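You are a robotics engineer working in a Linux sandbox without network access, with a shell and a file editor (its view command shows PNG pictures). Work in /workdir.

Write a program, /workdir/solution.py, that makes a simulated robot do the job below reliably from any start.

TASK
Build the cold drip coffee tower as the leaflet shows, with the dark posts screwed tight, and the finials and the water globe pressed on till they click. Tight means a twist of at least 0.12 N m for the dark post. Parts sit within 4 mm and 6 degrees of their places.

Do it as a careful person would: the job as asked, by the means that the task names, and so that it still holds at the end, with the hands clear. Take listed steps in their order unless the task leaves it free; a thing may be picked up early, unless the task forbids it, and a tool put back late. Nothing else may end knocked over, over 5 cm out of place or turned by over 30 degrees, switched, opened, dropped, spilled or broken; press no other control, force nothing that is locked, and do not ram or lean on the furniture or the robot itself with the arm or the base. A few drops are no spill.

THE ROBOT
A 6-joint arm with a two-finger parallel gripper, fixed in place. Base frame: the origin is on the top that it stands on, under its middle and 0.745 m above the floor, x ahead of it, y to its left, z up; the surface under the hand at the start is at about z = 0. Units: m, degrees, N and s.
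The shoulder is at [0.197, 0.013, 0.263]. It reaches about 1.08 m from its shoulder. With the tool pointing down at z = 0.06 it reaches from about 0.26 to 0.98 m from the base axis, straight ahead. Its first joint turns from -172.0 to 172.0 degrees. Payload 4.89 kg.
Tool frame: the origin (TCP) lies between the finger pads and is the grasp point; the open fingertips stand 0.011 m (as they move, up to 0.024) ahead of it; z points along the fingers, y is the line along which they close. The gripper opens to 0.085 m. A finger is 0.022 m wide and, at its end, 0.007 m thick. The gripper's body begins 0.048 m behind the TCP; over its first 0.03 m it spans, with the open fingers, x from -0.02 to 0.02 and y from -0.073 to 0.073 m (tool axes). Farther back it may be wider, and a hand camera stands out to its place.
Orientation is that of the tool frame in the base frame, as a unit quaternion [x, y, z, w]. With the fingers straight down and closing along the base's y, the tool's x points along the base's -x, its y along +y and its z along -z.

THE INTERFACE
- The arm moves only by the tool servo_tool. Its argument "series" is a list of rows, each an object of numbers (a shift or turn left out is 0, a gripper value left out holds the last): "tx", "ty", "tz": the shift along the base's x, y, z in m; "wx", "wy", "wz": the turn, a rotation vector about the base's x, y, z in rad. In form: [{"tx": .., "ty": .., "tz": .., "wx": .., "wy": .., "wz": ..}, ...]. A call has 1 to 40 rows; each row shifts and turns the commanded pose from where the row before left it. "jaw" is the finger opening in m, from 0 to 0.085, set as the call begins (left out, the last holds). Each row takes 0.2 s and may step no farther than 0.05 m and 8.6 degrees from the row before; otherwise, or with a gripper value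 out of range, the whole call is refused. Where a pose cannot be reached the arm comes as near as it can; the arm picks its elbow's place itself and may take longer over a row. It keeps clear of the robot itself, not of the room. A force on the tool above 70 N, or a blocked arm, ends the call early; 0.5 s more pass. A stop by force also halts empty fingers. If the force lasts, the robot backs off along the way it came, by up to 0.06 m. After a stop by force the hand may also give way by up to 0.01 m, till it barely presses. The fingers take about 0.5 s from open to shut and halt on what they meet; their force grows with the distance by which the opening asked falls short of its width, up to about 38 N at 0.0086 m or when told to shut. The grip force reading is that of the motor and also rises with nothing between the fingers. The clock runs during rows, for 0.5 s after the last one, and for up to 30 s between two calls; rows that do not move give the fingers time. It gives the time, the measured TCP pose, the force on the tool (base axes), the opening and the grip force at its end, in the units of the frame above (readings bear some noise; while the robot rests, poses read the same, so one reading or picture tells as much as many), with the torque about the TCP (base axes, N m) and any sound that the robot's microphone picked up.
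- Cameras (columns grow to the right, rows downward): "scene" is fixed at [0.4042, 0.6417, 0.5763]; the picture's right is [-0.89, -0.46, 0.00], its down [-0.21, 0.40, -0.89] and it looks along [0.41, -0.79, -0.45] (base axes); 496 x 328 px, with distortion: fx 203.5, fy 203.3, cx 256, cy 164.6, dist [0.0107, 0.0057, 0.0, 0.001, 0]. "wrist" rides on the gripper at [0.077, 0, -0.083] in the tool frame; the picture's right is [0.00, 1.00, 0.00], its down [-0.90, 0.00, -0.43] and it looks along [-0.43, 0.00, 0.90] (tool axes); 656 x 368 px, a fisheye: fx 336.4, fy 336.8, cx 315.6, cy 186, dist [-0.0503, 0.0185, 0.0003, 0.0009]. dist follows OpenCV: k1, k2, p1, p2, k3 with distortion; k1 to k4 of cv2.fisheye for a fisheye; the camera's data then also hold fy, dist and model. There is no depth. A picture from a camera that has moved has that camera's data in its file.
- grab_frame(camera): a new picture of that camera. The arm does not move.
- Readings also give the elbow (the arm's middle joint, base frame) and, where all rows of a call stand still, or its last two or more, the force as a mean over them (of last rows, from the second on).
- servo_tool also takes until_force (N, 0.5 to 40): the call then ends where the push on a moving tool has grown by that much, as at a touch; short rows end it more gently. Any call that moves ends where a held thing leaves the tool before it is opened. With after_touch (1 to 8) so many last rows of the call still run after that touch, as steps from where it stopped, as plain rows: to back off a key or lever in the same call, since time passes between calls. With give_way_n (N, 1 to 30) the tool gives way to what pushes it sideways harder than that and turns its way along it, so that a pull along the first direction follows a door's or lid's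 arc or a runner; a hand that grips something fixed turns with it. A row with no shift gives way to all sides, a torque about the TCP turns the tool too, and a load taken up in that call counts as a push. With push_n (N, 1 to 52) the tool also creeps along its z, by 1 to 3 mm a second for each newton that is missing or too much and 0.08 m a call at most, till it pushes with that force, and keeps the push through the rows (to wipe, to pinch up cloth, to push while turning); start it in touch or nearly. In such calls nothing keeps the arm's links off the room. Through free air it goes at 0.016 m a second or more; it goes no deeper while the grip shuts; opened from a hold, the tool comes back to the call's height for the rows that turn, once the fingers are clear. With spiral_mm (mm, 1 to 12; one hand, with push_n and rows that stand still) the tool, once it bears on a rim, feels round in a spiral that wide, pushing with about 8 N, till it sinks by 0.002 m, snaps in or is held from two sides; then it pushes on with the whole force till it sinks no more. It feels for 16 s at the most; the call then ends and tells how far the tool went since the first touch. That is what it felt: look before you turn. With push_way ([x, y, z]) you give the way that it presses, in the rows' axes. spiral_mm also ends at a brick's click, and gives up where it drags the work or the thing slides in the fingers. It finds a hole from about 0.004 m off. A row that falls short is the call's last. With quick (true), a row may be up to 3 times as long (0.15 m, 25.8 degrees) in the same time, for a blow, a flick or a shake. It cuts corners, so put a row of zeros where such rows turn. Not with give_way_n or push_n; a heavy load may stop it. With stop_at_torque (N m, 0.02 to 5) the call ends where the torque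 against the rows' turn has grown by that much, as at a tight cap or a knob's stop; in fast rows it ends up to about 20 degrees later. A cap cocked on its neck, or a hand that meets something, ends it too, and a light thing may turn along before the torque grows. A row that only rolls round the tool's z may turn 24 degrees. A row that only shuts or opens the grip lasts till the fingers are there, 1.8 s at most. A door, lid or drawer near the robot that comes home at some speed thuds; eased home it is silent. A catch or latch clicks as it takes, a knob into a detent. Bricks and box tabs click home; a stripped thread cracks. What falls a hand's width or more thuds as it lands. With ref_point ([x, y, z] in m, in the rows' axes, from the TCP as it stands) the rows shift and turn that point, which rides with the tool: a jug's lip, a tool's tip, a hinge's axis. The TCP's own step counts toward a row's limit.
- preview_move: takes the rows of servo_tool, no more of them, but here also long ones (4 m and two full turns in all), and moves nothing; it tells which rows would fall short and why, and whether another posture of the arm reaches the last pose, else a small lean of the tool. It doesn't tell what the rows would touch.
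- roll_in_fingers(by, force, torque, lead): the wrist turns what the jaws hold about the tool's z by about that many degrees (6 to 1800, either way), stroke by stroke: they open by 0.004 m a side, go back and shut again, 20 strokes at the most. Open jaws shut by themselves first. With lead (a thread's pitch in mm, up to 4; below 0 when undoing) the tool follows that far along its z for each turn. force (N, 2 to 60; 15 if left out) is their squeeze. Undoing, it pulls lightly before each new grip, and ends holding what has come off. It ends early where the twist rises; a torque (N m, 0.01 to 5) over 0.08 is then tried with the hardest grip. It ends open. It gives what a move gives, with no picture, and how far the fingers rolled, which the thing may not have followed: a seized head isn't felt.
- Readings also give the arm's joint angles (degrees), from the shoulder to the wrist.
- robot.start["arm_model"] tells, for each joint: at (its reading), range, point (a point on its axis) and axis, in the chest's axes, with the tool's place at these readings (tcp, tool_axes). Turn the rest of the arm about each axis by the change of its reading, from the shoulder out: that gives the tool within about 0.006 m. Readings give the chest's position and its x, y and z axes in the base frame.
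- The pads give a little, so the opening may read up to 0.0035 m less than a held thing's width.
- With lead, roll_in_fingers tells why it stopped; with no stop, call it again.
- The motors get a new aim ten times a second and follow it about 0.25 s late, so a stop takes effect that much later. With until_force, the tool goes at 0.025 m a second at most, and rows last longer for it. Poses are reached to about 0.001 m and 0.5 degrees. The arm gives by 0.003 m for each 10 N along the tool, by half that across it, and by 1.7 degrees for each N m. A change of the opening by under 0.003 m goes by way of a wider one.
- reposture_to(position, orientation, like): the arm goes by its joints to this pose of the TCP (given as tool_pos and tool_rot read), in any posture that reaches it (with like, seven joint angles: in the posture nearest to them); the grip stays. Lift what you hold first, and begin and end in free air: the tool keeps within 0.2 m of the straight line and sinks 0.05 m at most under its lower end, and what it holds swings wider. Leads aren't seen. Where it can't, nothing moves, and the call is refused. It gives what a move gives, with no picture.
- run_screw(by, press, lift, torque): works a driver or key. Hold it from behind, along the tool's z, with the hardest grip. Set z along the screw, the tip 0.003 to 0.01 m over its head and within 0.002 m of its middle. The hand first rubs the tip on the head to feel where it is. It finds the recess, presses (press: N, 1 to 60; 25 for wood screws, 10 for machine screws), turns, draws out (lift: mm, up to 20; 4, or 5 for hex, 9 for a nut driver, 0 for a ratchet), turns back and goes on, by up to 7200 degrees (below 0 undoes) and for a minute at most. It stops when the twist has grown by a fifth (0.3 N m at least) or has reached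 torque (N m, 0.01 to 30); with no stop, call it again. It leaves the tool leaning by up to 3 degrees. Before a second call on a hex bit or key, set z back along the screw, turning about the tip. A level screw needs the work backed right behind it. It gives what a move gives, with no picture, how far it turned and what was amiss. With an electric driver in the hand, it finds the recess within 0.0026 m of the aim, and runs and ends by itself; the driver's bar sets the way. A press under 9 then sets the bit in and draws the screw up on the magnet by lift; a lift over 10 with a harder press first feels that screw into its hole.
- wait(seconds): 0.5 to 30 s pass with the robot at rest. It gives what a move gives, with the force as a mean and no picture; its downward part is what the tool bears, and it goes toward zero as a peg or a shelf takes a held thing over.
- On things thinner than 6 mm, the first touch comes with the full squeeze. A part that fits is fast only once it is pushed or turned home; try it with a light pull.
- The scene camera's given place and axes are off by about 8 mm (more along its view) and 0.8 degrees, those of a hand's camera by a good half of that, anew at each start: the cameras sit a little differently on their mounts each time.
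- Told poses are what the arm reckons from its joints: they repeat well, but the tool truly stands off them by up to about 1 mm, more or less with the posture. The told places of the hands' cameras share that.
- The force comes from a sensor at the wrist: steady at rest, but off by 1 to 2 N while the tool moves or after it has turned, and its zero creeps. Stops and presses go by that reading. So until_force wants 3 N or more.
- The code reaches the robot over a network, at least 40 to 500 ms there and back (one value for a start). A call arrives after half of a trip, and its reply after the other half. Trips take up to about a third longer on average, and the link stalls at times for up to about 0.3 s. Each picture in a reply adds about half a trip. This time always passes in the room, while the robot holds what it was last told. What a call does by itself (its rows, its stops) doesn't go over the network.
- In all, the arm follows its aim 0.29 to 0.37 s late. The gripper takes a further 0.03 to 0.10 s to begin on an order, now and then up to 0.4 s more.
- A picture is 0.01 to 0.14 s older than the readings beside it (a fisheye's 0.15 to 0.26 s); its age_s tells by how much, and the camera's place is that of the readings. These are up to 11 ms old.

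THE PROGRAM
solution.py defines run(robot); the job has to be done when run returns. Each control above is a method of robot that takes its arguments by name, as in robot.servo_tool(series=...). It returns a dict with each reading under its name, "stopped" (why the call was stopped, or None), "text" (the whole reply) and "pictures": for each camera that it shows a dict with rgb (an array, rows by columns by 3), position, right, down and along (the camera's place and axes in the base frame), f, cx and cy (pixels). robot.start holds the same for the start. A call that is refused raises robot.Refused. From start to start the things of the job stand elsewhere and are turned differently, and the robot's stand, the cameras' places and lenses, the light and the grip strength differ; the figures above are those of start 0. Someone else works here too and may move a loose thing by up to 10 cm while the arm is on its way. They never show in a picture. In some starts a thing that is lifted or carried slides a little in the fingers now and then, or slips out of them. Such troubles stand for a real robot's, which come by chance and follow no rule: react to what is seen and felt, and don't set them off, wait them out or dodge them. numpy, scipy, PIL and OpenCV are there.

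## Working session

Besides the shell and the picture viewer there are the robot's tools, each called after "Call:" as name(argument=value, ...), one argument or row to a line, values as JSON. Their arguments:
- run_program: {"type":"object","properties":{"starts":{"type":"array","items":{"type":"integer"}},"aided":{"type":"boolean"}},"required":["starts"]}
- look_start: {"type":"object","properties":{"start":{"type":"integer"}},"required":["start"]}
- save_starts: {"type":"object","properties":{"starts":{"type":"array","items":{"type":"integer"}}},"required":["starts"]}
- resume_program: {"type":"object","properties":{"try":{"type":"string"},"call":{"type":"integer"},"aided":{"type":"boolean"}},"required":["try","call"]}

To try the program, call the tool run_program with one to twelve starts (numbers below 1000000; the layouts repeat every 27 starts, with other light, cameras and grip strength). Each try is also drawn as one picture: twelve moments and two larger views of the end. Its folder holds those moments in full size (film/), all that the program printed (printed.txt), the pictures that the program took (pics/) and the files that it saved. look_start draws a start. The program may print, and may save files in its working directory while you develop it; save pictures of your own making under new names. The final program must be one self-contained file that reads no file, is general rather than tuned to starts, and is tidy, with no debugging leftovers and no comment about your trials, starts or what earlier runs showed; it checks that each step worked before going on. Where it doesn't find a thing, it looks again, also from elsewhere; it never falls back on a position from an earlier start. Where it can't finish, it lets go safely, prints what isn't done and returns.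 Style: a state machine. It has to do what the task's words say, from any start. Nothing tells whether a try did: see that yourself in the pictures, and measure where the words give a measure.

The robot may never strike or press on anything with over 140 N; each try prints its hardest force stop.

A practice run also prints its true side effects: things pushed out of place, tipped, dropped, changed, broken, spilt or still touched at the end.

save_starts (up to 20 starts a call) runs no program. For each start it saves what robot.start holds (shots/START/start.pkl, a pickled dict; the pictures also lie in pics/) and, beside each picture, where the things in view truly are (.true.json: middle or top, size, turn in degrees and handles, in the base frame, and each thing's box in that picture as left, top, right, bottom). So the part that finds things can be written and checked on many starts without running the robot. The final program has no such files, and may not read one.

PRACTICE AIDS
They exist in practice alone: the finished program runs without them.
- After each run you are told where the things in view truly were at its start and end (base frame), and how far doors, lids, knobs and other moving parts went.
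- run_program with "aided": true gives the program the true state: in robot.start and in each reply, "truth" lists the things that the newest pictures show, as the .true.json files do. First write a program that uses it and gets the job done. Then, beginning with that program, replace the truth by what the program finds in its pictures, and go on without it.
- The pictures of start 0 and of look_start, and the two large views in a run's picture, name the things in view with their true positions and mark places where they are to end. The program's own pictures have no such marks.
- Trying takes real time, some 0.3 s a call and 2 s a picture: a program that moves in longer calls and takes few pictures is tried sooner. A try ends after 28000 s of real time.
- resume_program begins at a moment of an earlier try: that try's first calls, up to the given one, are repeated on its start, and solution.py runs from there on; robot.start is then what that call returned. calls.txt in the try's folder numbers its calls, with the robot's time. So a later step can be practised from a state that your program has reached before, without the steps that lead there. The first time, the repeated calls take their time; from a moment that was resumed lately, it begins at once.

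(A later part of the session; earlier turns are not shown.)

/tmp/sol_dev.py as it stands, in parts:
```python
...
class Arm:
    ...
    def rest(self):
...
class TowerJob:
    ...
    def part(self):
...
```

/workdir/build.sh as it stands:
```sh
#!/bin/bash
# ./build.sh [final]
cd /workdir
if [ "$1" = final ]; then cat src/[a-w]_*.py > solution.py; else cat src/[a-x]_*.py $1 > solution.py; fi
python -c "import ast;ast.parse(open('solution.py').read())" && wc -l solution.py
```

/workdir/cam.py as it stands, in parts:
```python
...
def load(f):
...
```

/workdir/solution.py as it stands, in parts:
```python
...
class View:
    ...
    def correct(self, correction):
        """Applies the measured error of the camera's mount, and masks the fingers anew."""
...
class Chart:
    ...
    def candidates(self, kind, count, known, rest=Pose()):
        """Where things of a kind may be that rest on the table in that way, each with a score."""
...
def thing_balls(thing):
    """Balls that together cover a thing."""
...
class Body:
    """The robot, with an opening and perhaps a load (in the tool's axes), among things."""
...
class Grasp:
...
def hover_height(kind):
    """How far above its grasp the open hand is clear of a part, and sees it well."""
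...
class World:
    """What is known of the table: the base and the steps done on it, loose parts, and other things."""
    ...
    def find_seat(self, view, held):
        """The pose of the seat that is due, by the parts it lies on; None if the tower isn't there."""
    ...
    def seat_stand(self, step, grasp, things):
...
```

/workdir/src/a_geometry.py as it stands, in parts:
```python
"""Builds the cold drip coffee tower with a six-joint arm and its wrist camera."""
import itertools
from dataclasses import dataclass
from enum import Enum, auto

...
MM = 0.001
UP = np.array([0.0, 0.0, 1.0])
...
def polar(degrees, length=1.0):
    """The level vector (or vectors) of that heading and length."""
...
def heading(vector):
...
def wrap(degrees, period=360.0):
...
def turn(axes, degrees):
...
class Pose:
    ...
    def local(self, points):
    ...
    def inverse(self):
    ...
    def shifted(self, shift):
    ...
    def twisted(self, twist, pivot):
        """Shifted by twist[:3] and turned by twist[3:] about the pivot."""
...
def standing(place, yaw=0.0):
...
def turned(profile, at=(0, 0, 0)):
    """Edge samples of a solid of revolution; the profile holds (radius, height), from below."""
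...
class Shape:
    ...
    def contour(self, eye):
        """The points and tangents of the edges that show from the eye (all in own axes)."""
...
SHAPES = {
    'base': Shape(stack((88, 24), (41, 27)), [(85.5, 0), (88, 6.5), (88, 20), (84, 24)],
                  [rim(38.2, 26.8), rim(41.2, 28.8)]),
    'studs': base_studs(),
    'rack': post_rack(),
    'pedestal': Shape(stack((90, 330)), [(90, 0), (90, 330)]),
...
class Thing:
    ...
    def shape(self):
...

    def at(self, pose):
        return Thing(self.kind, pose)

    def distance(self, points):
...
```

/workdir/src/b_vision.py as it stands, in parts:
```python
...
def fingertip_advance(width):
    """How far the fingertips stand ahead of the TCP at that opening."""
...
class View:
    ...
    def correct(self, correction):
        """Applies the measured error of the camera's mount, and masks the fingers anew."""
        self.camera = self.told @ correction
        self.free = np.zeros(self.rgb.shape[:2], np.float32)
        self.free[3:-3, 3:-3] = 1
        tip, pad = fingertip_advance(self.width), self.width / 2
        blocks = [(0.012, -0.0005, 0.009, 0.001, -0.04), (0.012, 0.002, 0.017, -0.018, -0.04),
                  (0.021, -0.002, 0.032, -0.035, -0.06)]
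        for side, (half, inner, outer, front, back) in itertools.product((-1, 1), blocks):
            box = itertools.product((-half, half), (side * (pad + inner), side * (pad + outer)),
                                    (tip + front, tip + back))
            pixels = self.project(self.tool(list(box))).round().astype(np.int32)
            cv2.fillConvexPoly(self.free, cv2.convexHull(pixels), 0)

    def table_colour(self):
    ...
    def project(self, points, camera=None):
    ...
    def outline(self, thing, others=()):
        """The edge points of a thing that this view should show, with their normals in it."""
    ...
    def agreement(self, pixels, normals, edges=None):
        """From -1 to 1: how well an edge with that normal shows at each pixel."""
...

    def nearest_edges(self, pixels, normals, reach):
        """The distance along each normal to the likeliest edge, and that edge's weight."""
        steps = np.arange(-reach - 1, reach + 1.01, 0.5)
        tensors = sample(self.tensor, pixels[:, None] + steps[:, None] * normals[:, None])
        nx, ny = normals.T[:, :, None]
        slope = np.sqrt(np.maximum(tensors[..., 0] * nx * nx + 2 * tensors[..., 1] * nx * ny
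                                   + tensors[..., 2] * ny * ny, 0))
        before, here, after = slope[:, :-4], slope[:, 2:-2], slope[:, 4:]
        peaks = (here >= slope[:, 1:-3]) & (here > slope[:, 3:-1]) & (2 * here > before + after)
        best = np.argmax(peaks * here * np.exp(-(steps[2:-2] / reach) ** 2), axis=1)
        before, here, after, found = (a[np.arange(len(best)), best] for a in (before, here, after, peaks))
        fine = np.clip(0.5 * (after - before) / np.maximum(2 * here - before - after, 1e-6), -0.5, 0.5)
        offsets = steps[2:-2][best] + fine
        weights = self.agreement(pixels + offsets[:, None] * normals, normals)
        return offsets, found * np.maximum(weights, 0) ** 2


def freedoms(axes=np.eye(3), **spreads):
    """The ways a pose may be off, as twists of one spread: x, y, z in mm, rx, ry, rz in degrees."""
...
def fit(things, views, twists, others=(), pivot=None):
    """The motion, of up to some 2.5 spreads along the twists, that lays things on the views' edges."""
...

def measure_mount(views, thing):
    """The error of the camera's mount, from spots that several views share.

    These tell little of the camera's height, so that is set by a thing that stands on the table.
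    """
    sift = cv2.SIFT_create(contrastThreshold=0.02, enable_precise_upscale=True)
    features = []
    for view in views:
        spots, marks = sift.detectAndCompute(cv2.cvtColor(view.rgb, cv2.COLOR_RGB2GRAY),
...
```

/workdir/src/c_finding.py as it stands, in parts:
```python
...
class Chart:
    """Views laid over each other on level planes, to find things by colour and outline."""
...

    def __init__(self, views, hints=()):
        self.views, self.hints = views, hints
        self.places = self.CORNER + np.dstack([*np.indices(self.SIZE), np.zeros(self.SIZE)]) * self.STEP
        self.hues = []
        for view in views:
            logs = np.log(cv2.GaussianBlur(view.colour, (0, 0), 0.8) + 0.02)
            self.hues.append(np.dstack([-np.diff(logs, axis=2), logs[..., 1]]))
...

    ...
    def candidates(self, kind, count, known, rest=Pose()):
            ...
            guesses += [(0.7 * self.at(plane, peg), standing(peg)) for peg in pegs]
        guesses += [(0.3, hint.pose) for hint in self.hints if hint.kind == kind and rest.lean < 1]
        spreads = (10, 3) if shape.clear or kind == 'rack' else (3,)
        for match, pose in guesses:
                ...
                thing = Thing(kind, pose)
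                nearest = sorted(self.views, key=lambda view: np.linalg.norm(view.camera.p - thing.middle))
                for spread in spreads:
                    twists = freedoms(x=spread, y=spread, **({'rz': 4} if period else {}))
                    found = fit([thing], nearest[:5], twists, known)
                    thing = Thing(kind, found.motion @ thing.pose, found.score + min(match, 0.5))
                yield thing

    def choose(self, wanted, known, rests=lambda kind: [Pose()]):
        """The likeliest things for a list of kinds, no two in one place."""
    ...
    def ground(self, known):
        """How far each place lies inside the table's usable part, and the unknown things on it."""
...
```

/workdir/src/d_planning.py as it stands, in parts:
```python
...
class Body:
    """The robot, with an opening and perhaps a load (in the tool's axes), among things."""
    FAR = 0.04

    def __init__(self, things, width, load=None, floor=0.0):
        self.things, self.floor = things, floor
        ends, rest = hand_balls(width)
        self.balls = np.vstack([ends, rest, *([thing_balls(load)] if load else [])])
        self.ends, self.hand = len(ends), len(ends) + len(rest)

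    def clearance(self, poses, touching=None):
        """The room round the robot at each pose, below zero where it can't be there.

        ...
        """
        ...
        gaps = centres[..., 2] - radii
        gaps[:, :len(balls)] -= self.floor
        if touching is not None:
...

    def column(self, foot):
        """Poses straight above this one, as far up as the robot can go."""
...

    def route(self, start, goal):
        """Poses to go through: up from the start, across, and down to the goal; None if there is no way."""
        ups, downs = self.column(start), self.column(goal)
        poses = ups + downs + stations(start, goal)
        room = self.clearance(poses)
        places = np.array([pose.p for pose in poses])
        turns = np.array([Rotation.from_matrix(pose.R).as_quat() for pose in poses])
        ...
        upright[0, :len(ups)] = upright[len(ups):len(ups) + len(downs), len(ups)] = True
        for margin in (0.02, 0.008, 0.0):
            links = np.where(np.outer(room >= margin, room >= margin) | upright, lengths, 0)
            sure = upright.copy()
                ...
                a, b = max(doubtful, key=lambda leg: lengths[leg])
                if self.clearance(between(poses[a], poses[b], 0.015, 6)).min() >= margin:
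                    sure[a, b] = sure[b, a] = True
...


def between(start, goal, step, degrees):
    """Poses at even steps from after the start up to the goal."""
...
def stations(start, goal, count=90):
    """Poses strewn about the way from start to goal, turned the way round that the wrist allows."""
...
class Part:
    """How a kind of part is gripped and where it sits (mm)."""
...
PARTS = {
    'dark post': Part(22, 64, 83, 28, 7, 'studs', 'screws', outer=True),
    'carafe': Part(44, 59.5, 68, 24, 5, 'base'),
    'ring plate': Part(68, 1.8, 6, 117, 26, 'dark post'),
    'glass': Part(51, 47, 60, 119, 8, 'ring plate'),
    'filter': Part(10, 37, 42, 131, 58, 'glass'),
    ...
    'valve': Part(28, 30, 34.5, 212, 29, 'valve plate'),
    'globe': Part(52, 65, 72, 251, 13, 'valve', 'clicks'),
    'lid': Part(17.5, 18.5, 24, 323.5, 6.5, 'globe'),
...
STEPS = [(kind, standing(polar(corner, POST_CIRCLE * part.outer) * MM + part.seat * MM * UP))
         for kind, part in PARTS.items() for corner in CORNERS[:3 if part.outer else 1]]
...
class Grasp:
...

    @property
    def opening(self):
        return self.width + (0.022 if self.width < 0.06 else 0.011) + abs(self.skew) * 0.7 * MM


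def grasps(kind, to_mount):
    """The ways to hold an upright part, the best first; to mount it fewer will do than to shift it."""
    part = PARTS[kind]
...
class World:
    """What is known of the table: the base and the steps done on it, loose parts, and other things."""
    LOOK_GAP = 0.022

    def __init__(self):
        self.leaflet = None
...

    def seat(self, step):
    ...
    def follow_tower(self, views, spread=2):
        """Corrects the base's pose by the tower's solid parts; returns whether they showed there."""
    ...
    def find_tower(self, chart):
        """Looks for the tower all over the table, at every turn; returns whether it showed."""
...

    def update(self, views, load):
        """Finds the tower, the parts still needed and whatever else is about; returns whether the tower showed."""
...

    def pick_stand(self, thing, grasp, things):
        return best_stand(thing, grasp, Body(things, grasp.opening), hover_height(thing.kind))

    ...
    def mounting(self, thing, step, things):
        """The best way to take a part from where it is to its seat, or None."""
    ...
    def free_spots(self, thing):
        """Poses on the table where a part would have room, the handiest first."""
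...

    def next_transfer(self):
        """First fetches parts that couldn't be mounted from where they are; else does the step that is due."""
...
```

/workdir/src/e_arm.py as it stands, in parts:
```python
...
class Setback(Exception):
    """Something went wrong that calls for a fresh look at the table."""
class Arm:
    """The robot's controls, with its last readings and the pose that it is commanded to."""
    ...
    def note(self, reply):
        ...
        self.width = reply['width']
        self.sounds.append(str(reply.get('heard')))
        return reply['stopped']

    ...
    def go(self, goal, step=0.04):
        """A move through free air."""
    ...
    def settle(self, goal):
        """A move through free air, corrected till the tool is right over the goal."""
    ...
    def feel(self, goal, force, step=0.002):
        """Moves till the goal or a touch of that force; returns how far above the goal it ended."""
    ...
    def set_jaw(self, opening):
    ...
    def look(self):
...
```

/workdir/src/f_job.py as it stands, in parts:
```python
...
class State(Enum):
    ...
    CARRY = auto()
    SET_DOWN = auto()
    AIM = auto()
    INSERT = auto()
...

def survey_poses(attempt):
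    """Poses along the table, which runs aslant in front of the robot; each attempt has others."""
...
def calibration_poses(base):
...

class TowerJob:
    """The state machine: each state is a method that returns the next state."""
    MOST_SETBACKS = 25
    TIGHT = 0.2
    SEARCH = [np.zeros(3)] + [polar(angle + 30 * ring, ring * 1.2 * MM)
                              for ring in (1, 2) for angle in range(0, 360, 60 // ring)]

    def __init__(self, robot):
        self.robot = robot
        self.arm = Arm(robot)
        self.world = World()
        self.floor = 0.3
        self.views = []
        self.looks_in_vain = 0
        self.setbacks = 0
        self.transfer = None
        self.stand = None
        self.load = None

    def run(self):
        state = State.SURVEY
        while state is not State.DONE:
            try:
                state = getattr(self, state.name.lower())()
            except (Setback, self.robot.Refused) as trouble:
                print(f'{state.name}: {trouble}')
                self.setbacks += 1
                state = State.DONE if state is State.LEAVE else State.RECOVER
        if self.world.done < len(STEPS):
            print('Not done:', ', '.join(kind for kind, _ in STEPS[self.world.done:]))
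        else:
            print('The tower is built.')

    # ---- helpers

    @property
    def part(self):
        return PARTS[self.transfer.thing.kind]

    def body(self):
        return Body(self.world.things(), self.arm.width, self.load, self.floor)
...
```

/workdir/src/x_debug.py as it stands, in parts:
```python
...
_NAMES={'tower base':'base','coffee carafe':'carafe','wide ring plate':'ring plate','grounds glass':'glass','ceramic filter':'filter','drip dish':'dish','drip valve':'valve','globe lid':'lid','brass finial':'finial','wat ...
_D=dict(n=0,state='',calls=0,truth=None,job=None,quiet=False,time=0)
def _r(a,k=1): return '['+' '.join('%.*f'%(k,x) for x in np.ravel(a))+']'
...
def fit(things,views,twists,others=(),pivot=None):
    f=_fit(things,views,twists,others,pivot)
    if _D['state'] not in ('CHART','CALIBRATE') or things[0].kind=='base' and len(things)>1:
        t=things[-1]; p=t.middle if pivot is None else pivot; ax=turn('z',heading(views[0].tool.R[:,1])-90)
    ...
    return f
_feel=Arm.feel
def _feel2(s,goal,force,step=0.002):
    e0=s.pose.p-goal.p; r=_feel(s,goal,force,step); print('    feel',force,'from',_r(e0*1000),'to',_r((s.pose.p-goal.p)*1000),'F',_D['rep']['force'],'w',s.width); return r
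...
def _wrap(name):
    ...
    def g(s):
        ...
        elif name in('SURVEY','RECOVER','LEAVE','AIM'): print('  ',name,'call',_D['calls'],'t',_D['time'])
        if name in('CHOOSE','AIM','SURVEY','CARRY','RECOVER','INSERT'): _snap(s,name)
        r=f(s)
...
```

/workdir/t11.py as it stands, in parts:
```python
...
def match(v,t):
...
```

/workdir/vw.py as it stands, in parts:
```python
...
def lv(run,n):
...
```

```bash
cd /workdir; python - <<'E'
import re
def sub(f,a,b):
    s=open(f).read(); assert s.count(a)==1,(f,a,s.count(a)); open(f,'w').write(s.replace(a,b))
# ---- vision
f='src/b_vision.py'
sub(f,'''            pixels = self.project(self.tool(list(box))).round().astype(np.int32)
            cv2.fillConvexPoly(self.free, cv2.convexHull(pixels), 0)
''','''            self.mask(self.tool(list(box)))

    def mask(self, points):
        """Leaves out the part of the picture that these points span."""
        cv2.fillConvexPoly(self.free, cv2.convexHull(self.project(points).round().astype(np.int32)), 0)
''')
sub(f,'''    def nearest_edges(self, pixels, normals, reach):''','''    def match(self, thing):
        """How well a thing's outline lies on the picture's edges."""
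        points, normals = self.outline(thing)
        return self.agreement(self.project(points), normals).sum() / max(len(points), 12)

    def nearest_edges(self, pixels, normals, reach):''')
sub(f,'''def measure_mount(views, thing):''','''def locate(thing, views, others, spread):
    """The fit of a thing on the table that may be off by a few times the spread (mm)."""
    nearest = sorted(views, key=lambda view: np.linalg.norm(view.camera.p - thing.middle))[:5]
    turning = {'rz': min(spread + 1, 4)} if thing.shape.symmetry or thing.lying else {}
    return fit([thing], nearest, freedoms(x=spread, y=spread, **turning), others)


def follow_load(load, view, doubtful):
    """The load as it sits in the fingers now: it may have slid down there, or even turned."""
    held = load.at(view.tool @ load.pose)
    lowered = max((held.at(held.pose.shifted(-drop * MM * UP)) for drop in range(-4, 18)), key=view.match)
    best = fit([lowered], [view], freedoms(z=0.5))
    pose, to_beat = best.motion @ lowered.pose, best.score + (0.03 if doubtful else 0.08) + 4 / max(best.points, 1)
    if np.linalg.norm(pose.p - held.pose.p) < 1.5 * MM:
        pose = held.pose
    twists = freedoms(turn('z', heading(view.tool.R[:, 1]) - 90), x=1.5, z=2.5, ry=5)
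    for start in (lowered, held):
        askew = fit([start], [view], twists, pivot=view.tool((0, 0, fingertip_advance(view.width) - 0.005)))
        if askew.score > to_beat:
            pose, to_beat = askew.motion @ start.pose, askew.score
    return load.at(view.tool.inverse() @ pose)


def measure_mount(views, thing):''')
sub('src/a_geometry.py','''    def at(self, pose):
        return Thing(self.kind, pose)
''','''    @property
    def lying(self):
        return self.pose.lean > 20

    def at(self, pose):
        return Thing(self.kind, pose)
''')
# ---- finding
f='src/c_finding.py'
sub(f,'''    def __init__(self, views, hints=()):
        self.views, self.hints = views, hints
''','''    def __init__(self, views):
        self.views = views
''')
sub(f,'''        guesses += [(0.3, hint.pose) for hint in self.hints if hint.kind == kind and rest.lean < 1]
''','')
sub(f,'''                nearest = sorted(self.views, key=lambda view: np.linalg.norm(view.camera.p - thing.middle))
                for spread in spreads:
                    twists = freedoms(x=spread, y=spread, **({'rz': 4} if period else {}))
                    found = fit([thing], nearest[:5], twists, known)
''','''                for spread in spreads:
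                    found = locate(thing, self.views, known, spread)
''')
# ---- planning
f='src/d_planning.py'
sub(f,'''    FAR = 0.04

    def __init__(self, things, width, load=None, floor=0.0):
        self.things, self.floor = things, floor
''','''    FAR = 0.04
    CRUISE = 0.09

    def __init__(self, things, width, load=None):
        self.things = things
''')
sub(f,"    def clearance(self, poses, touching=None):","    def clearance(self, poses, touching=None, floor=0.0):")
sub(f,"gaps[:, :len(balls)] -= self.floor","gaps[:, :len(balls)] -= floor")
sub(f,'''    def route(self, start, goal):
        """Poses to go through: up from the start, across, and down to the goal; None if there is no way."""
        ups, downs = self.column(start), self.column(goal)
        poses = ups + downs + stations(start, goal)
        room = self.clearance(poses)
''','''    def route(self, start, goal, lowest):
        """Poses to go through: up from the start, across, and down to the goal; None if there is no way.

        It goes across above the lowest height, and where it can high enough to clear any loose part.
        """
        ups, downs = self.column(start), self.column(goal)
        poses = ups + downs + stations(start, goal)
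''')
sub(f,'''        for margin in (0.02, 0.008, 0.0):
            links =''','''        for floor, margin in ((max(lowest, self.CRUISE), 0.02), (lowest, 0.02), (lowest, 0.008), (lowest, 0.0)):
            room = self.clearance(poses, floor=floor)
            links =''')
sub(f,"self.clearance(between(poses[a], poses[b], 0.015, 6)).min() >= margin","self.clearance(between(poses[a], poses[b], 0.015, 6), floor=floor).min() >= margin")
s=open(f).read()
a=s.index("    def update(self, views, load):"); b=s.index("    def pick_stand(")
s=s[:a]+'''    def gone(self, view, held=()):
        """The loose parts that should show well in a view but don't."""
        things = self.things() + list(held)
        near = [thing for thing in self.loose if np.linalg.norm(thing.middle - view.camera.p) < 0.45]
        fits = [(thing, locate(thing, [view], things, 2)) for thing in near]
        return [thing for thing, found in fits if found.score < self.ABSENT
                and found.points > 0.6 * len(thing.shape.contour(thing.pose.local(view.camera.p))[0])]

    def top_shows(self, views):
        """Whether the part that was mounted last is seen in its seat."""
        tower = self.tower()
        solid = [thing for thing in tower if not thing.shape.clear]
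        found = fit(tower[-1:], views, freedoms(x=1, y=1, z=1), solid)
        return found.score > self.ABSENT

    def update(self, views, load):
        """Finds the tower, the parts still needed and whatever else is about; returns the kinds not found."""
        chart = Chart(views)
        if not self.follow_tower(views, 3) and not self.find_tower(chart):
            return ['base']
        if self.done and not load and not self.top_shows(views):
            self.done -= 1
        known, before = self.tower() + [self.leaflet], self.things()
        wanted = [kind for kind, _ in STEPS[self.done:]] + ['rack', 'block']
        if load:
            wanted.remove(load.kind)
        found = []
        for thing in self.loose + self.others:
            if thing.kind in wanted:
                again = locate(thing, views, before, 2)
                if again.score > self.ABSENT + 0.08 or not again.points:
                    found.append(thing.at(again.motion @ thing.pose))
                    wanted.remove(thing.kind)
        large = [kind for kind in wanted if SHAPES[kind].symmetry or kind == 'block']
        for kinds in (large, [kind for kind in wanted if kind not in large]):
            for thing in chart.choose(kinds, known + found):
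                found.append(thing)
                wanted.remove(thing.kind)
        self.ground, unknown = chart.ground(known + found)
        self.loose = [thing for thing in found if thing.kind in PARTS]
        self.others = [self.leaflet] + [thing for thing in found if thing.kind not in PARTS] + unknown
        return wanted

'''+s[b:]
open(f,'w').write(s)
sub(f,"    LOOK_GAP = 0.022\n","    LOOK_GAP = 0.022\n    ABSENT = 0.25\n")
sub(f,'''    def next_transfer(self):''','''    def parking(self, held, grasp):
        """A spot where a held part can be put down, if possible one to mount it from; or None."""
        things = self.things()
        spots = [spot for spot in itertools.islice(self.free_spots(held), 30)
                 if self.pick_stand(held.at(spot), grasp, things)]
        handy = (spot for spot in spots if self.mounting(held.at(spot), self.done, things))
        return next(itertools.chain(handy, spots), None)

    def next_transfer(self):''')
sub(f,"'globe': Part(52, 65, 72, 251, 13, 'valve', 'clicks'),","'globe': Part(52, 65, 72, 251, 13, 'valve plate', 'clicks'),")
E
grep -n "mates" src/d_planning.py
```

```text
315:        mates = [thing for thing in things if thing.kind == PARTS[seat.kind].mate]
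316:        mates = [mate for mate in mates if mate.distance(seat.pose.p) < 0.003] or mates
317:        twists = freedoms(x=0.7, y=0.7, **({'rz': 0.7} if len(mates) > 1 or mates[0].shape.symmetry else {}))
318:        return fit(mates, [view], twists, things, seat.pose.p).motion @ seat.pose if shown else None
384:        mates = [thing for thing in things if thing.distance(thing_balls(seat)[:, :3]).min() < 0.006]
386:        return best_stand(seat, grasp, Body(things, grasp.width + 0.012), rise, mates)
```

```bash
cd /workdir; python - <<'E'
f='src/f_job.py'
s=open(f).read()
a=s.index('class TowerJob:')
s=s[:a].replace("    SET_DOWN = auto()\n","    PARK = auto()\n    SET_DOWN = auto()\n")+'''class TowerJob:
    """The state machine: each state is a method that returns the next state."""
    MOST_SETBACKS = 25
    MOST_LOOKS = 5
    TIGHT = 0.2
    # The sideways offsets at which a part is tried on its seat, with a fresh aim before each round.
    ROUNDS = [[np.zeros(3), *polar(np.arange(first, 360, step), radius * MM)]
              for radius, first, step in ((1.0, 30, 60), (1.7, 0, 40), (2.6, 15, 30))]

    def __init__(self, robot):
        self.robot = robot
        self.arm = Arm(robot)
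        self.world = World()
        self.lowest = 0.3
        self.views = []
        self.looks_in_vain = 0
        self.setbacks = 0
        self.transfer = None
        self.stand = None
        self.load = None
        self.round = 0
        self.may_doubt = True

    def run(self):
        state = State.SURVEY
        while state is not State.DONE:
            try:
                state = getattr(self, state.name.lower())()
            except (Setback, self.robot.Refused) as trouble:
                print(f'{state.name}: {trouble}')
                self.setbacks += 1
                state = State.DONE if state is State.LEAVE else State.RECOVER
        if self.world.done < len(STEPS):
            print('Not done:', ', '.join(kind for kind, _ in STEPS[self.world.done:]))
        else:
            print('The tower is built.')

    # ---- helpers

    @property
    def part(self):
        return PARTS[self.transfer.thing.kind]

    @property
    def hopeless(self):
        return self.setbacks > self.MOST_SETBACKS or self.looks_in_vain > self.MOST_LOOKS

    @property
    def grip(self):
        return Grasp(self.load.pose.inverse(), self.transfer.grasp.width)

    def held(self, tool):
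        return self.load.at(tool @ self.load.pose)

    def body(self):
        return Body(self.world.things(), self.arm.width, self.load)

    def travel(self, goal):
        route = self.body().route(self.arm.aim, goal, self.lowest)
        if route is None:
            raise Setback('there is no clear way')
        for pose in route:
            self.arm.go(pose, 0.03 if self.load else 0.04)
            self.check_grip()

    def rise(self):
        self.arm.go(self.body().column(self.arm.aim)[:5][-1])

    def check_grip(self):
        if self.load and self.arm.width < self.transfer.grasp.width - 0.005:
            kind, self.load = self.load.kind, None
            raise Setback(f'the {kind} is not in the fingers')

    def check_table(self, view):
        """Calls for a survey, once for each step, where a loose part has left its place."""
        gone = self.world.gone(view, [self.held(view.tool)] if self.load else []) if self.may_doubt else []
        if gone:
            self.may_doubt = False
            raise Setback(f'the {gone[0].kind} is no longer where it was')

    def look_from(self, poses):
        """A view from each pose, or from above it where things are in the way."""
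        views = []
        for pose in poses:
            column = [pose.shifted(rise * UP) for rise in (0, 0.03, 0.06, 0.1)]
            clear = np.flatnonzero(self.body().clearance(column, floor=self.lowest) > 0.015)
            if len(clear):
                self.travel(column[clear[0]])
                views.append(self.arm.look())
                if self.load:
                    views[-1].mask(thing_balls(self.held(views[-1].tool))[:, :3])
        return views

    def not_found(self, what):
        self.looks_in_vain += 1
        print(f'Not found: {what}')
        return State.RECOVER

    # ---- states

    def survey(self):
        """Takes pictures all along the table."""
        if not self.load and self.arm.width < 0.08:
            self.arm.set_jaw(0.085)
        self.views = self.look_from(survey_poses(self.looks_in_vain))
        return State.CHART if self.world.leaflet else State.CALIBRATE

    def calibrate(self):
        """Measures the camera's mount, and the base with its studs, from close by."""
        chart = Chart(self.views)
        leaflet = chart.leaflet()
        base = max(chart.candidates('base', 1, []), key=lambda thing: thing.score, default=None)
        if leaflet is None or base is None or base.score < 0.5:
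            return self.not_found('the base and the leaflet')
        self.world.others, self.lowest = [leaflet], 0.13
        close = self.look_from(calibration_poses(base))
        self.arm.mount = measure_mount(self.views + close, base)
        for view in self.views + close:
            view.correct(self.arm.mount)
        if not self.world.find_tower(Chart(self.views + close)):
            return self.not_found('the studs of the base')
        self.world.leaflet = Chart(self.views).leaflet() or leaflet
        return State.CHART

    def chart(self):
        """Finds everything in the survey's pictures; what is missing is looked for from elsewhere."""
        missing = self.world.update(self.views, self.load)
        if 'base' in missing or missing and self.looks_in_vain < 2:
            return self.not_found(', '.join(missing))
        self.lowest = 0.0
        return State.CARRY if self.load else State.CHOOSE

    def choose(self):
        """Settles which part is moved next, and how."""
        if self.world.done == len(STEPS) or self.hopeless:
            return State.LEAVE
        self.transfer = self.world.next_transfer()
        if self.transfer is None:
            return self.not_found(f'the {STEPS[self.world.done][0]}, or a way to grip it')
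        self.looks_in_vain = self.round = 0
        return State.APPROACH

    def approach(self):
        """Brings the open hand above the part, and measures its place from there."""
        thing, grasp = self.transfer.thing, self.transfer.grasp
        self.stand = self.world.pick_stand(thing, grasp, self.world.things(thing)).tool
        self.arm.set_jaw(grasp.opening)
        self.travel(self.stand.shifted(hover_height(thing.kind) * UP))
        view = self.arm.look()
        near, far = (locate(thing, [view], self.world.things(), spread) for spread in (2.5, 8))
        found = far if far.score > near.score + 0.15 else near
        if found.score < World.ABSENT + 0.08:
            self.world.loose.remove(thing)
            raise Setback(f'the {thing.kind} is not where it was')
        thing.pose, self.stand = found.motion @ thing.pose, found.motion @ self.stand
        self.check_table(view)
        return State.CHOOSE if found is far else State.GRASP

    def grasp(self):
        """Closes the fingers on the part, and measures how it sits in them."""
        thing, grasp = self.transfer.thing, self.transfer.grasp
        self.arm.go(self.stand.shifted((hover_height(thing.kind) - 0.012) * UP))
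        if self.arm.feel(self.stand, 6, 0.005) > 0.002:
            raise Setback(f'the fingers met something on their way to the {thing.kind}')
        self.arm.set_jaw(0)
        view = self.arm.look()
        pivot = view.tool((0, 0, fingertip_advance(grasp.width)))
        thing.pose = thing.pose.twisted(np.r_[0, 0, 0, 0, 0, np.radians(grasp.skew)], pivot)
        spread = 1 + abs(grasp.skew) / 4
        turning = {'rz': spread} if thing.shape.symmetry or thing.lying else {}
        found = fit([thing], [view], freedoms(x=spread, y=spread, **turning), self.world.things(), pivot)
        if abs(self.arm.width - grasp.width) > 0.004 or found.score < World.ABSENT:
            self.arm.set_jaw(grasp.opening)
            raise Setback(f'the fingers did not close on the {thing.kind} as they should')
        self.load = thing.at(view.tool.inverse() @ found.motion @ thing.pose)
        self.world.loose.remove(thing)
        self.arm.sounds.clear()
        return State.CARRY

    def carry(self):
        """Takes the part to a little above its seat, or above its spot on the table."""
        things = self.world.things()
        if self.transfer.spot:
            stand, gap = self.world.pick_stand(self.load.at(self.transfer.spot), self.grip, things), 0
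        else:
            stand, gap = self.world.seat_stand(self.world.done, self.grip, things), self.part.entry * MM
        if stand is None:
            print(f'There is no room to put the {self.load.kind} where it was to go')
            self.setbacks += 1
            return State.RECOVER if self.hopeless else State.PARK
        self.stand = stand.tool
        self.travel(self.stand.shifted((gap + World.LOOK_GAP) * UP))
        return State.SET_DOWN if self.transfer.spot else State.AIM

    def park(self):
        """Finds a spot on the table for the held part, to grip it anew from there."""
        spot = self.world.parking(self.held(self.arm.pose), self.grip)
        if spot is None:
            raise Setback(f'there is no room for the {self.load.kind} on the table')
        self.transfer.spot = spot
        return State.CARRY

    def set_down(self):
        """Lowers the part, upright, till it bears on the table."""
        view = self.arm.look()
        self.check_table(view)
        spot = self.stand @ self.load.pose
        self.load = follow_load(self.load, view, self.round > 0)
        self.stand = spot @ self.load.pose.inverse()
        self.arm.go(self.stand.shifted(World.LOOK_GAP * UP))
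        if self.arm.feel(self.stand.shifted(-0.005 * UP), 4) > 0.02:
            raise Setback(f'something is in the way of the {self.load.kind}')
        self.check_grip()
        return State.RELEASE

    def aim(self):
        """Measures both the part and its seat in one picture."""
        view = self.arm.look()
        self.check_grip()
        self.load = follow_load(self.load, view, self.round > 0)
        seat = self.world.find_seat(view, self.held(view.tool))
        if seat is None:
            raise Setback('the tower is not where it was')
        yaw, symmetry = self.held(view.tool).pose.yaw, self.load.shape.symmetry
        spare = wrap(yaw - seat.yaw, symmetry) if symmetry else 0
        self.stand = standing(seat.p, yaw - spare) @ self.load.pose.inverse()
        return State.INSERT

    def insert(self):
        """Tries the part gently on its seat and round it, till it goes down all the way or clicks."""
        entry, clicks = self.part.entry * MM, self.part.joint == 'clicks'
        for offset in self.ROUNDS[self.round]:
            home = self.stand.shifted(offset)
            self.arm.settle(home.shifted((entry + 0.003) * UP))
            short = self.arm.feel(home.shifted(-0.005 * UP), 5) - 0.005
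            if -0.003 < short < entry - 0.0025 and (short > 0.0015 or clicks):
                short = self.arm.feel(home.shifted(-0.012 * UP), 18 if clicks else 10) - 0.012
            self.check_grip()
            if 'snap' in self.arm.sounds if clicks else abs(short) < 0.003:
                return State.SCREW if self.part.joint == 'screws' else State.RELEASE
            self.arm.go(home.shifted((entry + 0.003) * UP), 0.01)
            if short < 0:
                break
        self.arm.go(self.stand.shifted((entry + World.LOOK_GAP) * UP), 0.01)
        self.round += 1
        if self.round < len(self.ROUNDS):
            return State.AIM
        print(f'The {self.load.kind} does not go in')
        self.setbacks += 3
        return State.PARK

    def screw(self):
        """Turns the post till it is tight; one that jams early is undone and set on anew."""
        load, self.load, turned = self.load, None, 0
        for _ in range(3):
            tight, rolled = self.arm.screw(1800, self.TIGHT)
            turned += rolled
            if tight and turned > 540:
                return State.RELEASE
            if tight:
                self.arm.screw(-turned - 360, 2 * self.TIGHT)
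                break
        self.arm.set_jaw(0)
        self.load = load
        raise Setback('the post does not get tight as it should')

    def release(self):
        """Opens the fingers a little, and draws them off upward."""
        thing = self.transfer.thing
        if self.load:
            thing.pose, self.load = self.held(self.arm.pose).pose, None
            self.arm.set_jaw(self.arm.width + (0.006 if thing.kind == 'filter' else 0.012))
        if self.transfer.spot:
            thing.pose = standing(thing.pose.p * [1, 1, 0], thing.pose.yaw)
            self.world.loose.append(thing)
        else:
            self.world.done += 1
            self.may_doubt = True
        self.arm.go(self.arm.aim.shifted(0.02 * UP), 0.008)
        self.arm.go(self.arm.aim.shifted((hover_height(thing.kind) - 0.02) * UP), 0.02)
        return State.CHECK

    def check(self):
        """Looks whether the part has stayed where it was put."""
        thing, view = self.transfer.thing, self.arm.look()
        if self.transfer.spot:
            found = locate(thing, [view], self.world.things(), 2)
            thing.pose, there = found.motion @ thing.pose, found.score > World.ABSENT
        else:
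            there = self.world.follow_tower([view]) and self.world.top_shows([view])
        if not there:
            raise Setback(f'the {thing.kind} is not seen where it was put')
        self.check_table(view)
        return State.CHOOSE

    def recover(self):
        """Backs off upward, to look afresh or else to give up with an empty hand."""
        if self.setbacks > self.MOST_SETBACKS + 5:
            return State.LEAVE
        self.check_grip()
        self.rise()
        if not self.hopeless:
            return State.SURVEY
        return State.PARK if self.load else State.LEAVE

    def leave(self):
        """Takes the hand clear; what it still holds is first lowered onto whatever is below."""
        if self.load:
            self.arm.feel(self.arm.aim.shifted(-self.held(self.arm.aim).pose.p[2] * UP), 4, 0.005)
            self.arm.set_jaw(self.arm.width + 0.012)
            self.load = None
        self.rise()
        return State.DONE


def run(robot):
    TowerJob(robot).run()
'''
open(f,'w').write(s)
def sub(f,a,b):
    s=open(f).read(); assert s.count(a)==1,(f,a,s.count(a)); open(f,'w').write(s.replace(a,b))
sub('src/e_arm.py',"        self.sounds.append(str(reply.get('heard')))\n","        self.sounds += re.findall(r'\\w+', str(reply.get('heard') or ''))\n")
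sub('src/a_geometry.py',"import itertools\n","import itertools\nimport re\n")
f='src/x_debug.py'
sub(f,"    if _D['state'] not in ('CHART','CALIBRATE') or things[0].kind=='base' and len(things)>1:","    if not _D['quiet'] and (_D['state'] not in ('CHART','CALIBRATE') or things[0].kind=='base' and len(things)>1):")
sub(f,"_feel=Arm.feel\n",'''_gone=World.gone
def _gone2(s,view,held=()):
    _D['quiet']=True; r=_gone(s,view,held); _D['quiet']=False; return r
World.gone=_gone2
_follow=follow_load
def follow_load(load,view,doubtful):
    _D['quiet']=True; r=_follow(load,view,doubtful); _D['quiet']=False
    a,b=(t.at(view.tool@t.pose) for t in (load,r)); e=''
    tr=[x for x in _D['truth'] or [] if _NAMES.get(x['name'],x['name'])==load.kind]
    if tr:
        x=min(tr,key=lambda x:np.linalg.norm(b.middle-x['centre'])); e='err'+_r((b.middle-x['centre'])*1000)+' size'+_r(x['size'],3)
    d=np.linalg.norm(r.pose.p-load.pose.p)
    print('    %s v%d match %.2f -> %.2f'%('SLID' if d>1e-4 else 'held',view.n,view.match(a),view.match(b)),_r((r.pose.p-load.pose.p)*1000),'lean %.1f'%(a.pose.inverse()@b.pose).lean,e)
    return r
_feel=Arm.feel
''')
sub(f,"'CHOOSE','AIM','SURVEY','CARRY','RECOVER','INSERT'","'CHOOSE','AIM','SURVEY','CARRY','RECOVER','INSERT','APPROACH'")
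E
cat shots/0/*.true.json | head -c 900; ./build.sh; python -m pyflakes solution.py 2>&1 | head; cat tp.py
```

```text
1717 solution.py
python3.13: No module named pyflakes
from dev import *
def loadworld(n):
    W,g=pickle.load(open(f'pics/world{n}.pkl','rb')); w=World(); w.ground=g
    for k,p,R in W:
        t=Leaflet(Pose(p,R)) if k=='leaflet' else Thing(k,Pose(p,R))
        if k=='base': w.base=t
        elif k in PARTS: w.loose.append(t)
        else: w.others.append(t)
    return w
def tilt(R): return np.degrees(np.arctan2(-R[2,0],-R[2,2]))
def sim(n):
    w=loadworld(n); t0=time.time(); at=Pose(w.base.pose.p+UP*.25,attitude(0)); out=[]
    while w.done<len(STEPS):
        t=w.next_transfer()
        if not t: out.append('STUCK '+STEPS[w.done][0]); break
        th=w.things(t.thing); k=t.thing.kind
        pk=w.pick_stand(t.thing,t.grasp,th); hov=pk.tool.shifted(UP*hover_height(k))
        r=Body(w.things(),t.grasp.opening).route(at,hov)
        if not r: out.append('NOROUTE-to '+k)
        pl=w.pick_stand(t.thing.at(t.spot),t.grasp,th) if t.spot else w.seat_stand(w.done,t.grasp,th)
        goal=pl.tool.shifted(UP*(w.LOOK_GAP+(0 if t.spot else PARTS[k].entry*MM)))
        r=Body(th,t.grasp.width,t.thing.at(t.grasp.hand.inverse())).route(pk.tool,goal)
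        if not r: out.append('NOROUTE '+k)
        at=pl.tool.shifted(UP*hover_height(k)); tl=tilt(t.grasp.hand.R)
        if t.spot: out.append('shift%d %s t%.0f x%.0f m%.1f/%.1f->%s'%(w.done,k,tl,t.grasp.hand.p[0]*1000,pk.merit,pl.merit,t.spot.p[:2].round(2))); t.thing.pose=t.spot
        else:
            if abs(tl)>1 or min(pk.merit,pl.merit)<.3 or len(r or [])>4: out.append('%s t%.0f m%.1f/%.1f n%d'%(k,tl,pk.merit,pl.merit,len(r or [])))
            w.loose.remove(t.thing); w.done+=1
    print(n,'%.0fs'%(time.time()-t0),' | '.join(out),flush=True)
if __name__=='__main__':
    R=Rotation.from_quat([0.149,0.989,0,0.002]).as_matrix(); b,roll,ok=posture(np.array([[0.6365,-0.1679,0.4261]]),R[None]); print(roll,ok,b[0,5].round(3))
    for n in range(int(sys.argv[1]),15,2): sim(n)cat: 'shots/0/*.true.json': No such file or directory
```

```bash
cd /workdir; sed -i 's/route(at,hov)/route(at,hov,0)/; s/route(pk.tool,goal)/route(pk.tool,goal,0)/' tp.py; (timeout 500 python tp.py 0 > /tmp/a0 2>&1 & timeout 500 python tp.py 1 > /tmp/a1 2>&1; wait); cat /tmp/a0 /tmp/a1 | cut -c1-330
cat > t13.py <<'E'
from vw import *
for run in sorted(glob.glob('runs/019_*')):
    out=[]
    for f in sorted(glob.glob(run+'/v*.pkl')):
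        n=int(f[-7:-4]); d=pickle.load(open(f,'rb'))
        if d['state']!='CHECK': continue
        v=lv(run,n); k=d['target'][0]
        if STEPS[d['done']][0]!=k: continue
        w=World(); w.base=v.things[0]; w.done=d['done']+1; w.follow_tower([v]); tower=w.tower(); solid=[t for t in tower if not t.shape.clear]
        a=fit(tower[-1:],[v],freedoms(x=1,y=1,z=1),solid)
        out.append('%s %.2f/%d'%(k,a.score,a.points))
    print(' | '.join(out))
E
python t13.py
```

```text
[-12.03069714] [ True] [ 0.154 -0.021  0.678]
0 8s shift0 valve plate t24 x53 m0.8/0.6->[0.36 0.16] | valve t8 m1.0/0.8 n4
2 10s shift0 valve plate t6 x56 m1.0/0.9->[0.54 0.15] | shift2 dark post t8 x-1 m0.7/1.0->[ 0.81 -0.29] | finial t8 m0.5/1.0 n4
4 9s shift0 valve plate t-12 x59 m0.4/0.9->[0.45 0.27] | glass t-8 m1.0/1.0 n3 | valve t8 m0.6/0.8 n4
6 8s shift0 valve plate t-0 x62 m1.0/0.8->[0.6  0.15] | globe t-8 m1.0/1.0 n3
8 8s shift0 valve plate t-30 x69 m0.2/0.9->[0.47 0.27] | carafe t-8 m0.7/0.6 n4 | finial t16 m0.6/1.0 n4
10 13s shift0 valve plate t6 x46 m1.0/0.7->[ 0.86 -0.3 ] | shift0 valve t-0 x0 m0.8/1.0->[0.54 0.03] | finial t16 m0.6/1.0 n4 | globe t-8 m1.0/1.0 n4
12 11s shift0 valve plate t-0 x44 m1.0/0.7->[0.35 0.21] | finial t-8 m1.0/1.0 n3 | finial t-8 m0.8/1.0 n4 | valve t8 m0.8/0.8 n3 | globe t-8 m1.0/1.0 n3
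14 12s shift0 valve plate t12 x49 m0.9/0.8->[0.69 0.01] | shift2 dark post t8 x-1 m0.7/1.0->[ 0.74 -0.29] | valve plate t-0 m0.1/0.9 n3 | finial t-8 m1.0/1.0 n3 | finial t24 m0.6/0.9 n3
[-12.03069714] [ True] [ 0.154 -0.021  0.678]
1 11s shift0 valve plate t-0 x54 m1.0/0.8->[0.48 0.1 ] | finial t8 m1.0/1.0 n3 | finial t8 m0.7/1.0 n4 | globe t-8 m1.0/1.0 n4
3 11s shift0 valve plate t-18 x51 m0.7/0.6->[0.57 0.16] | shift2 dark post t16 x-2 m0.7/1.0->[ 0.81 -0.29] | pale post t8 m1.0/0.9 n3 | finial t-8 m0.7/1.0 n3 | finial t8 m0.6/1.0 n4
5 15s shift0 valve plate t24 x71 m0.7/0.7->[0.69 0.03] | shift0 valve t16 x-6 m1.0/0.9->[0.45 0.03] | shift2 dark post t16 x-2 m0.7/1.0->[ 0.69 -0.33] | pale post t8 m1.0/0.9 n3 | finial t-8 m1.0/1.0 n4 | globe t-8 m1.0/1.0 n4
7 12s finial t-8 m0.8/1.0 n3 | finial t-16 m0.9/1.0 n4 | globe t-24 m1.0/1.0 n4
9 11s shift0 valve plate t-12 x49 m0.7/0.9->[0.38 0.13] | shift0 valve t8 x-3 m1.0/1.0->[0.69 0.07] | finial t16 m0.6/1.0 n3
11 9s shift0 valve plate t36 x69 m0.3/0.6->[0.48 0.25] | shift2 dark post t8 x-1 m0.8/1.0->[ 0.65 -0.32]
13 7s shift0 valve plate t30 x73 m0.6/0.7->[0.56 0.18]
dark post 0.51/207 | dark post 0.57/207 | dark post 0.72/207 | carafe 0.85/448 | ring plate 0.73/354 | glass 0.77/250 | filter 0.72/145 | dish 0.85/191 | pale post 0.89/210 | pale post 0.89/210 | pale post 0.86/211 | valve plate 0.92/327 | finial 0.77/54 | finial 0.62/54 | finial 0.80/57 | valve 0.75/99 | globe 0.64/339 | lid 0.85/156
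dark post 0.61/207 | dark post 0.52/205 | dark post 0.00/0 | dark post 0.70/207 | carafe 0.85/448 | ring plate 0.74/356 | glass 0.78/251 | filter 0.74/145 | dish 0.86/191 | pale post 0.89/209 | pale post 0.90/210 | pale post 0.87/208 | valve plate 0.92/327 | finial 0.67/55 | finial 0.75/55 | finial 0.68/55 | valve 0.72/102 | globe 0.69/346 | lid 0.87/154
```

```bash
cd /workdir; ./build.sh
```

```text
1717 solution.py
```

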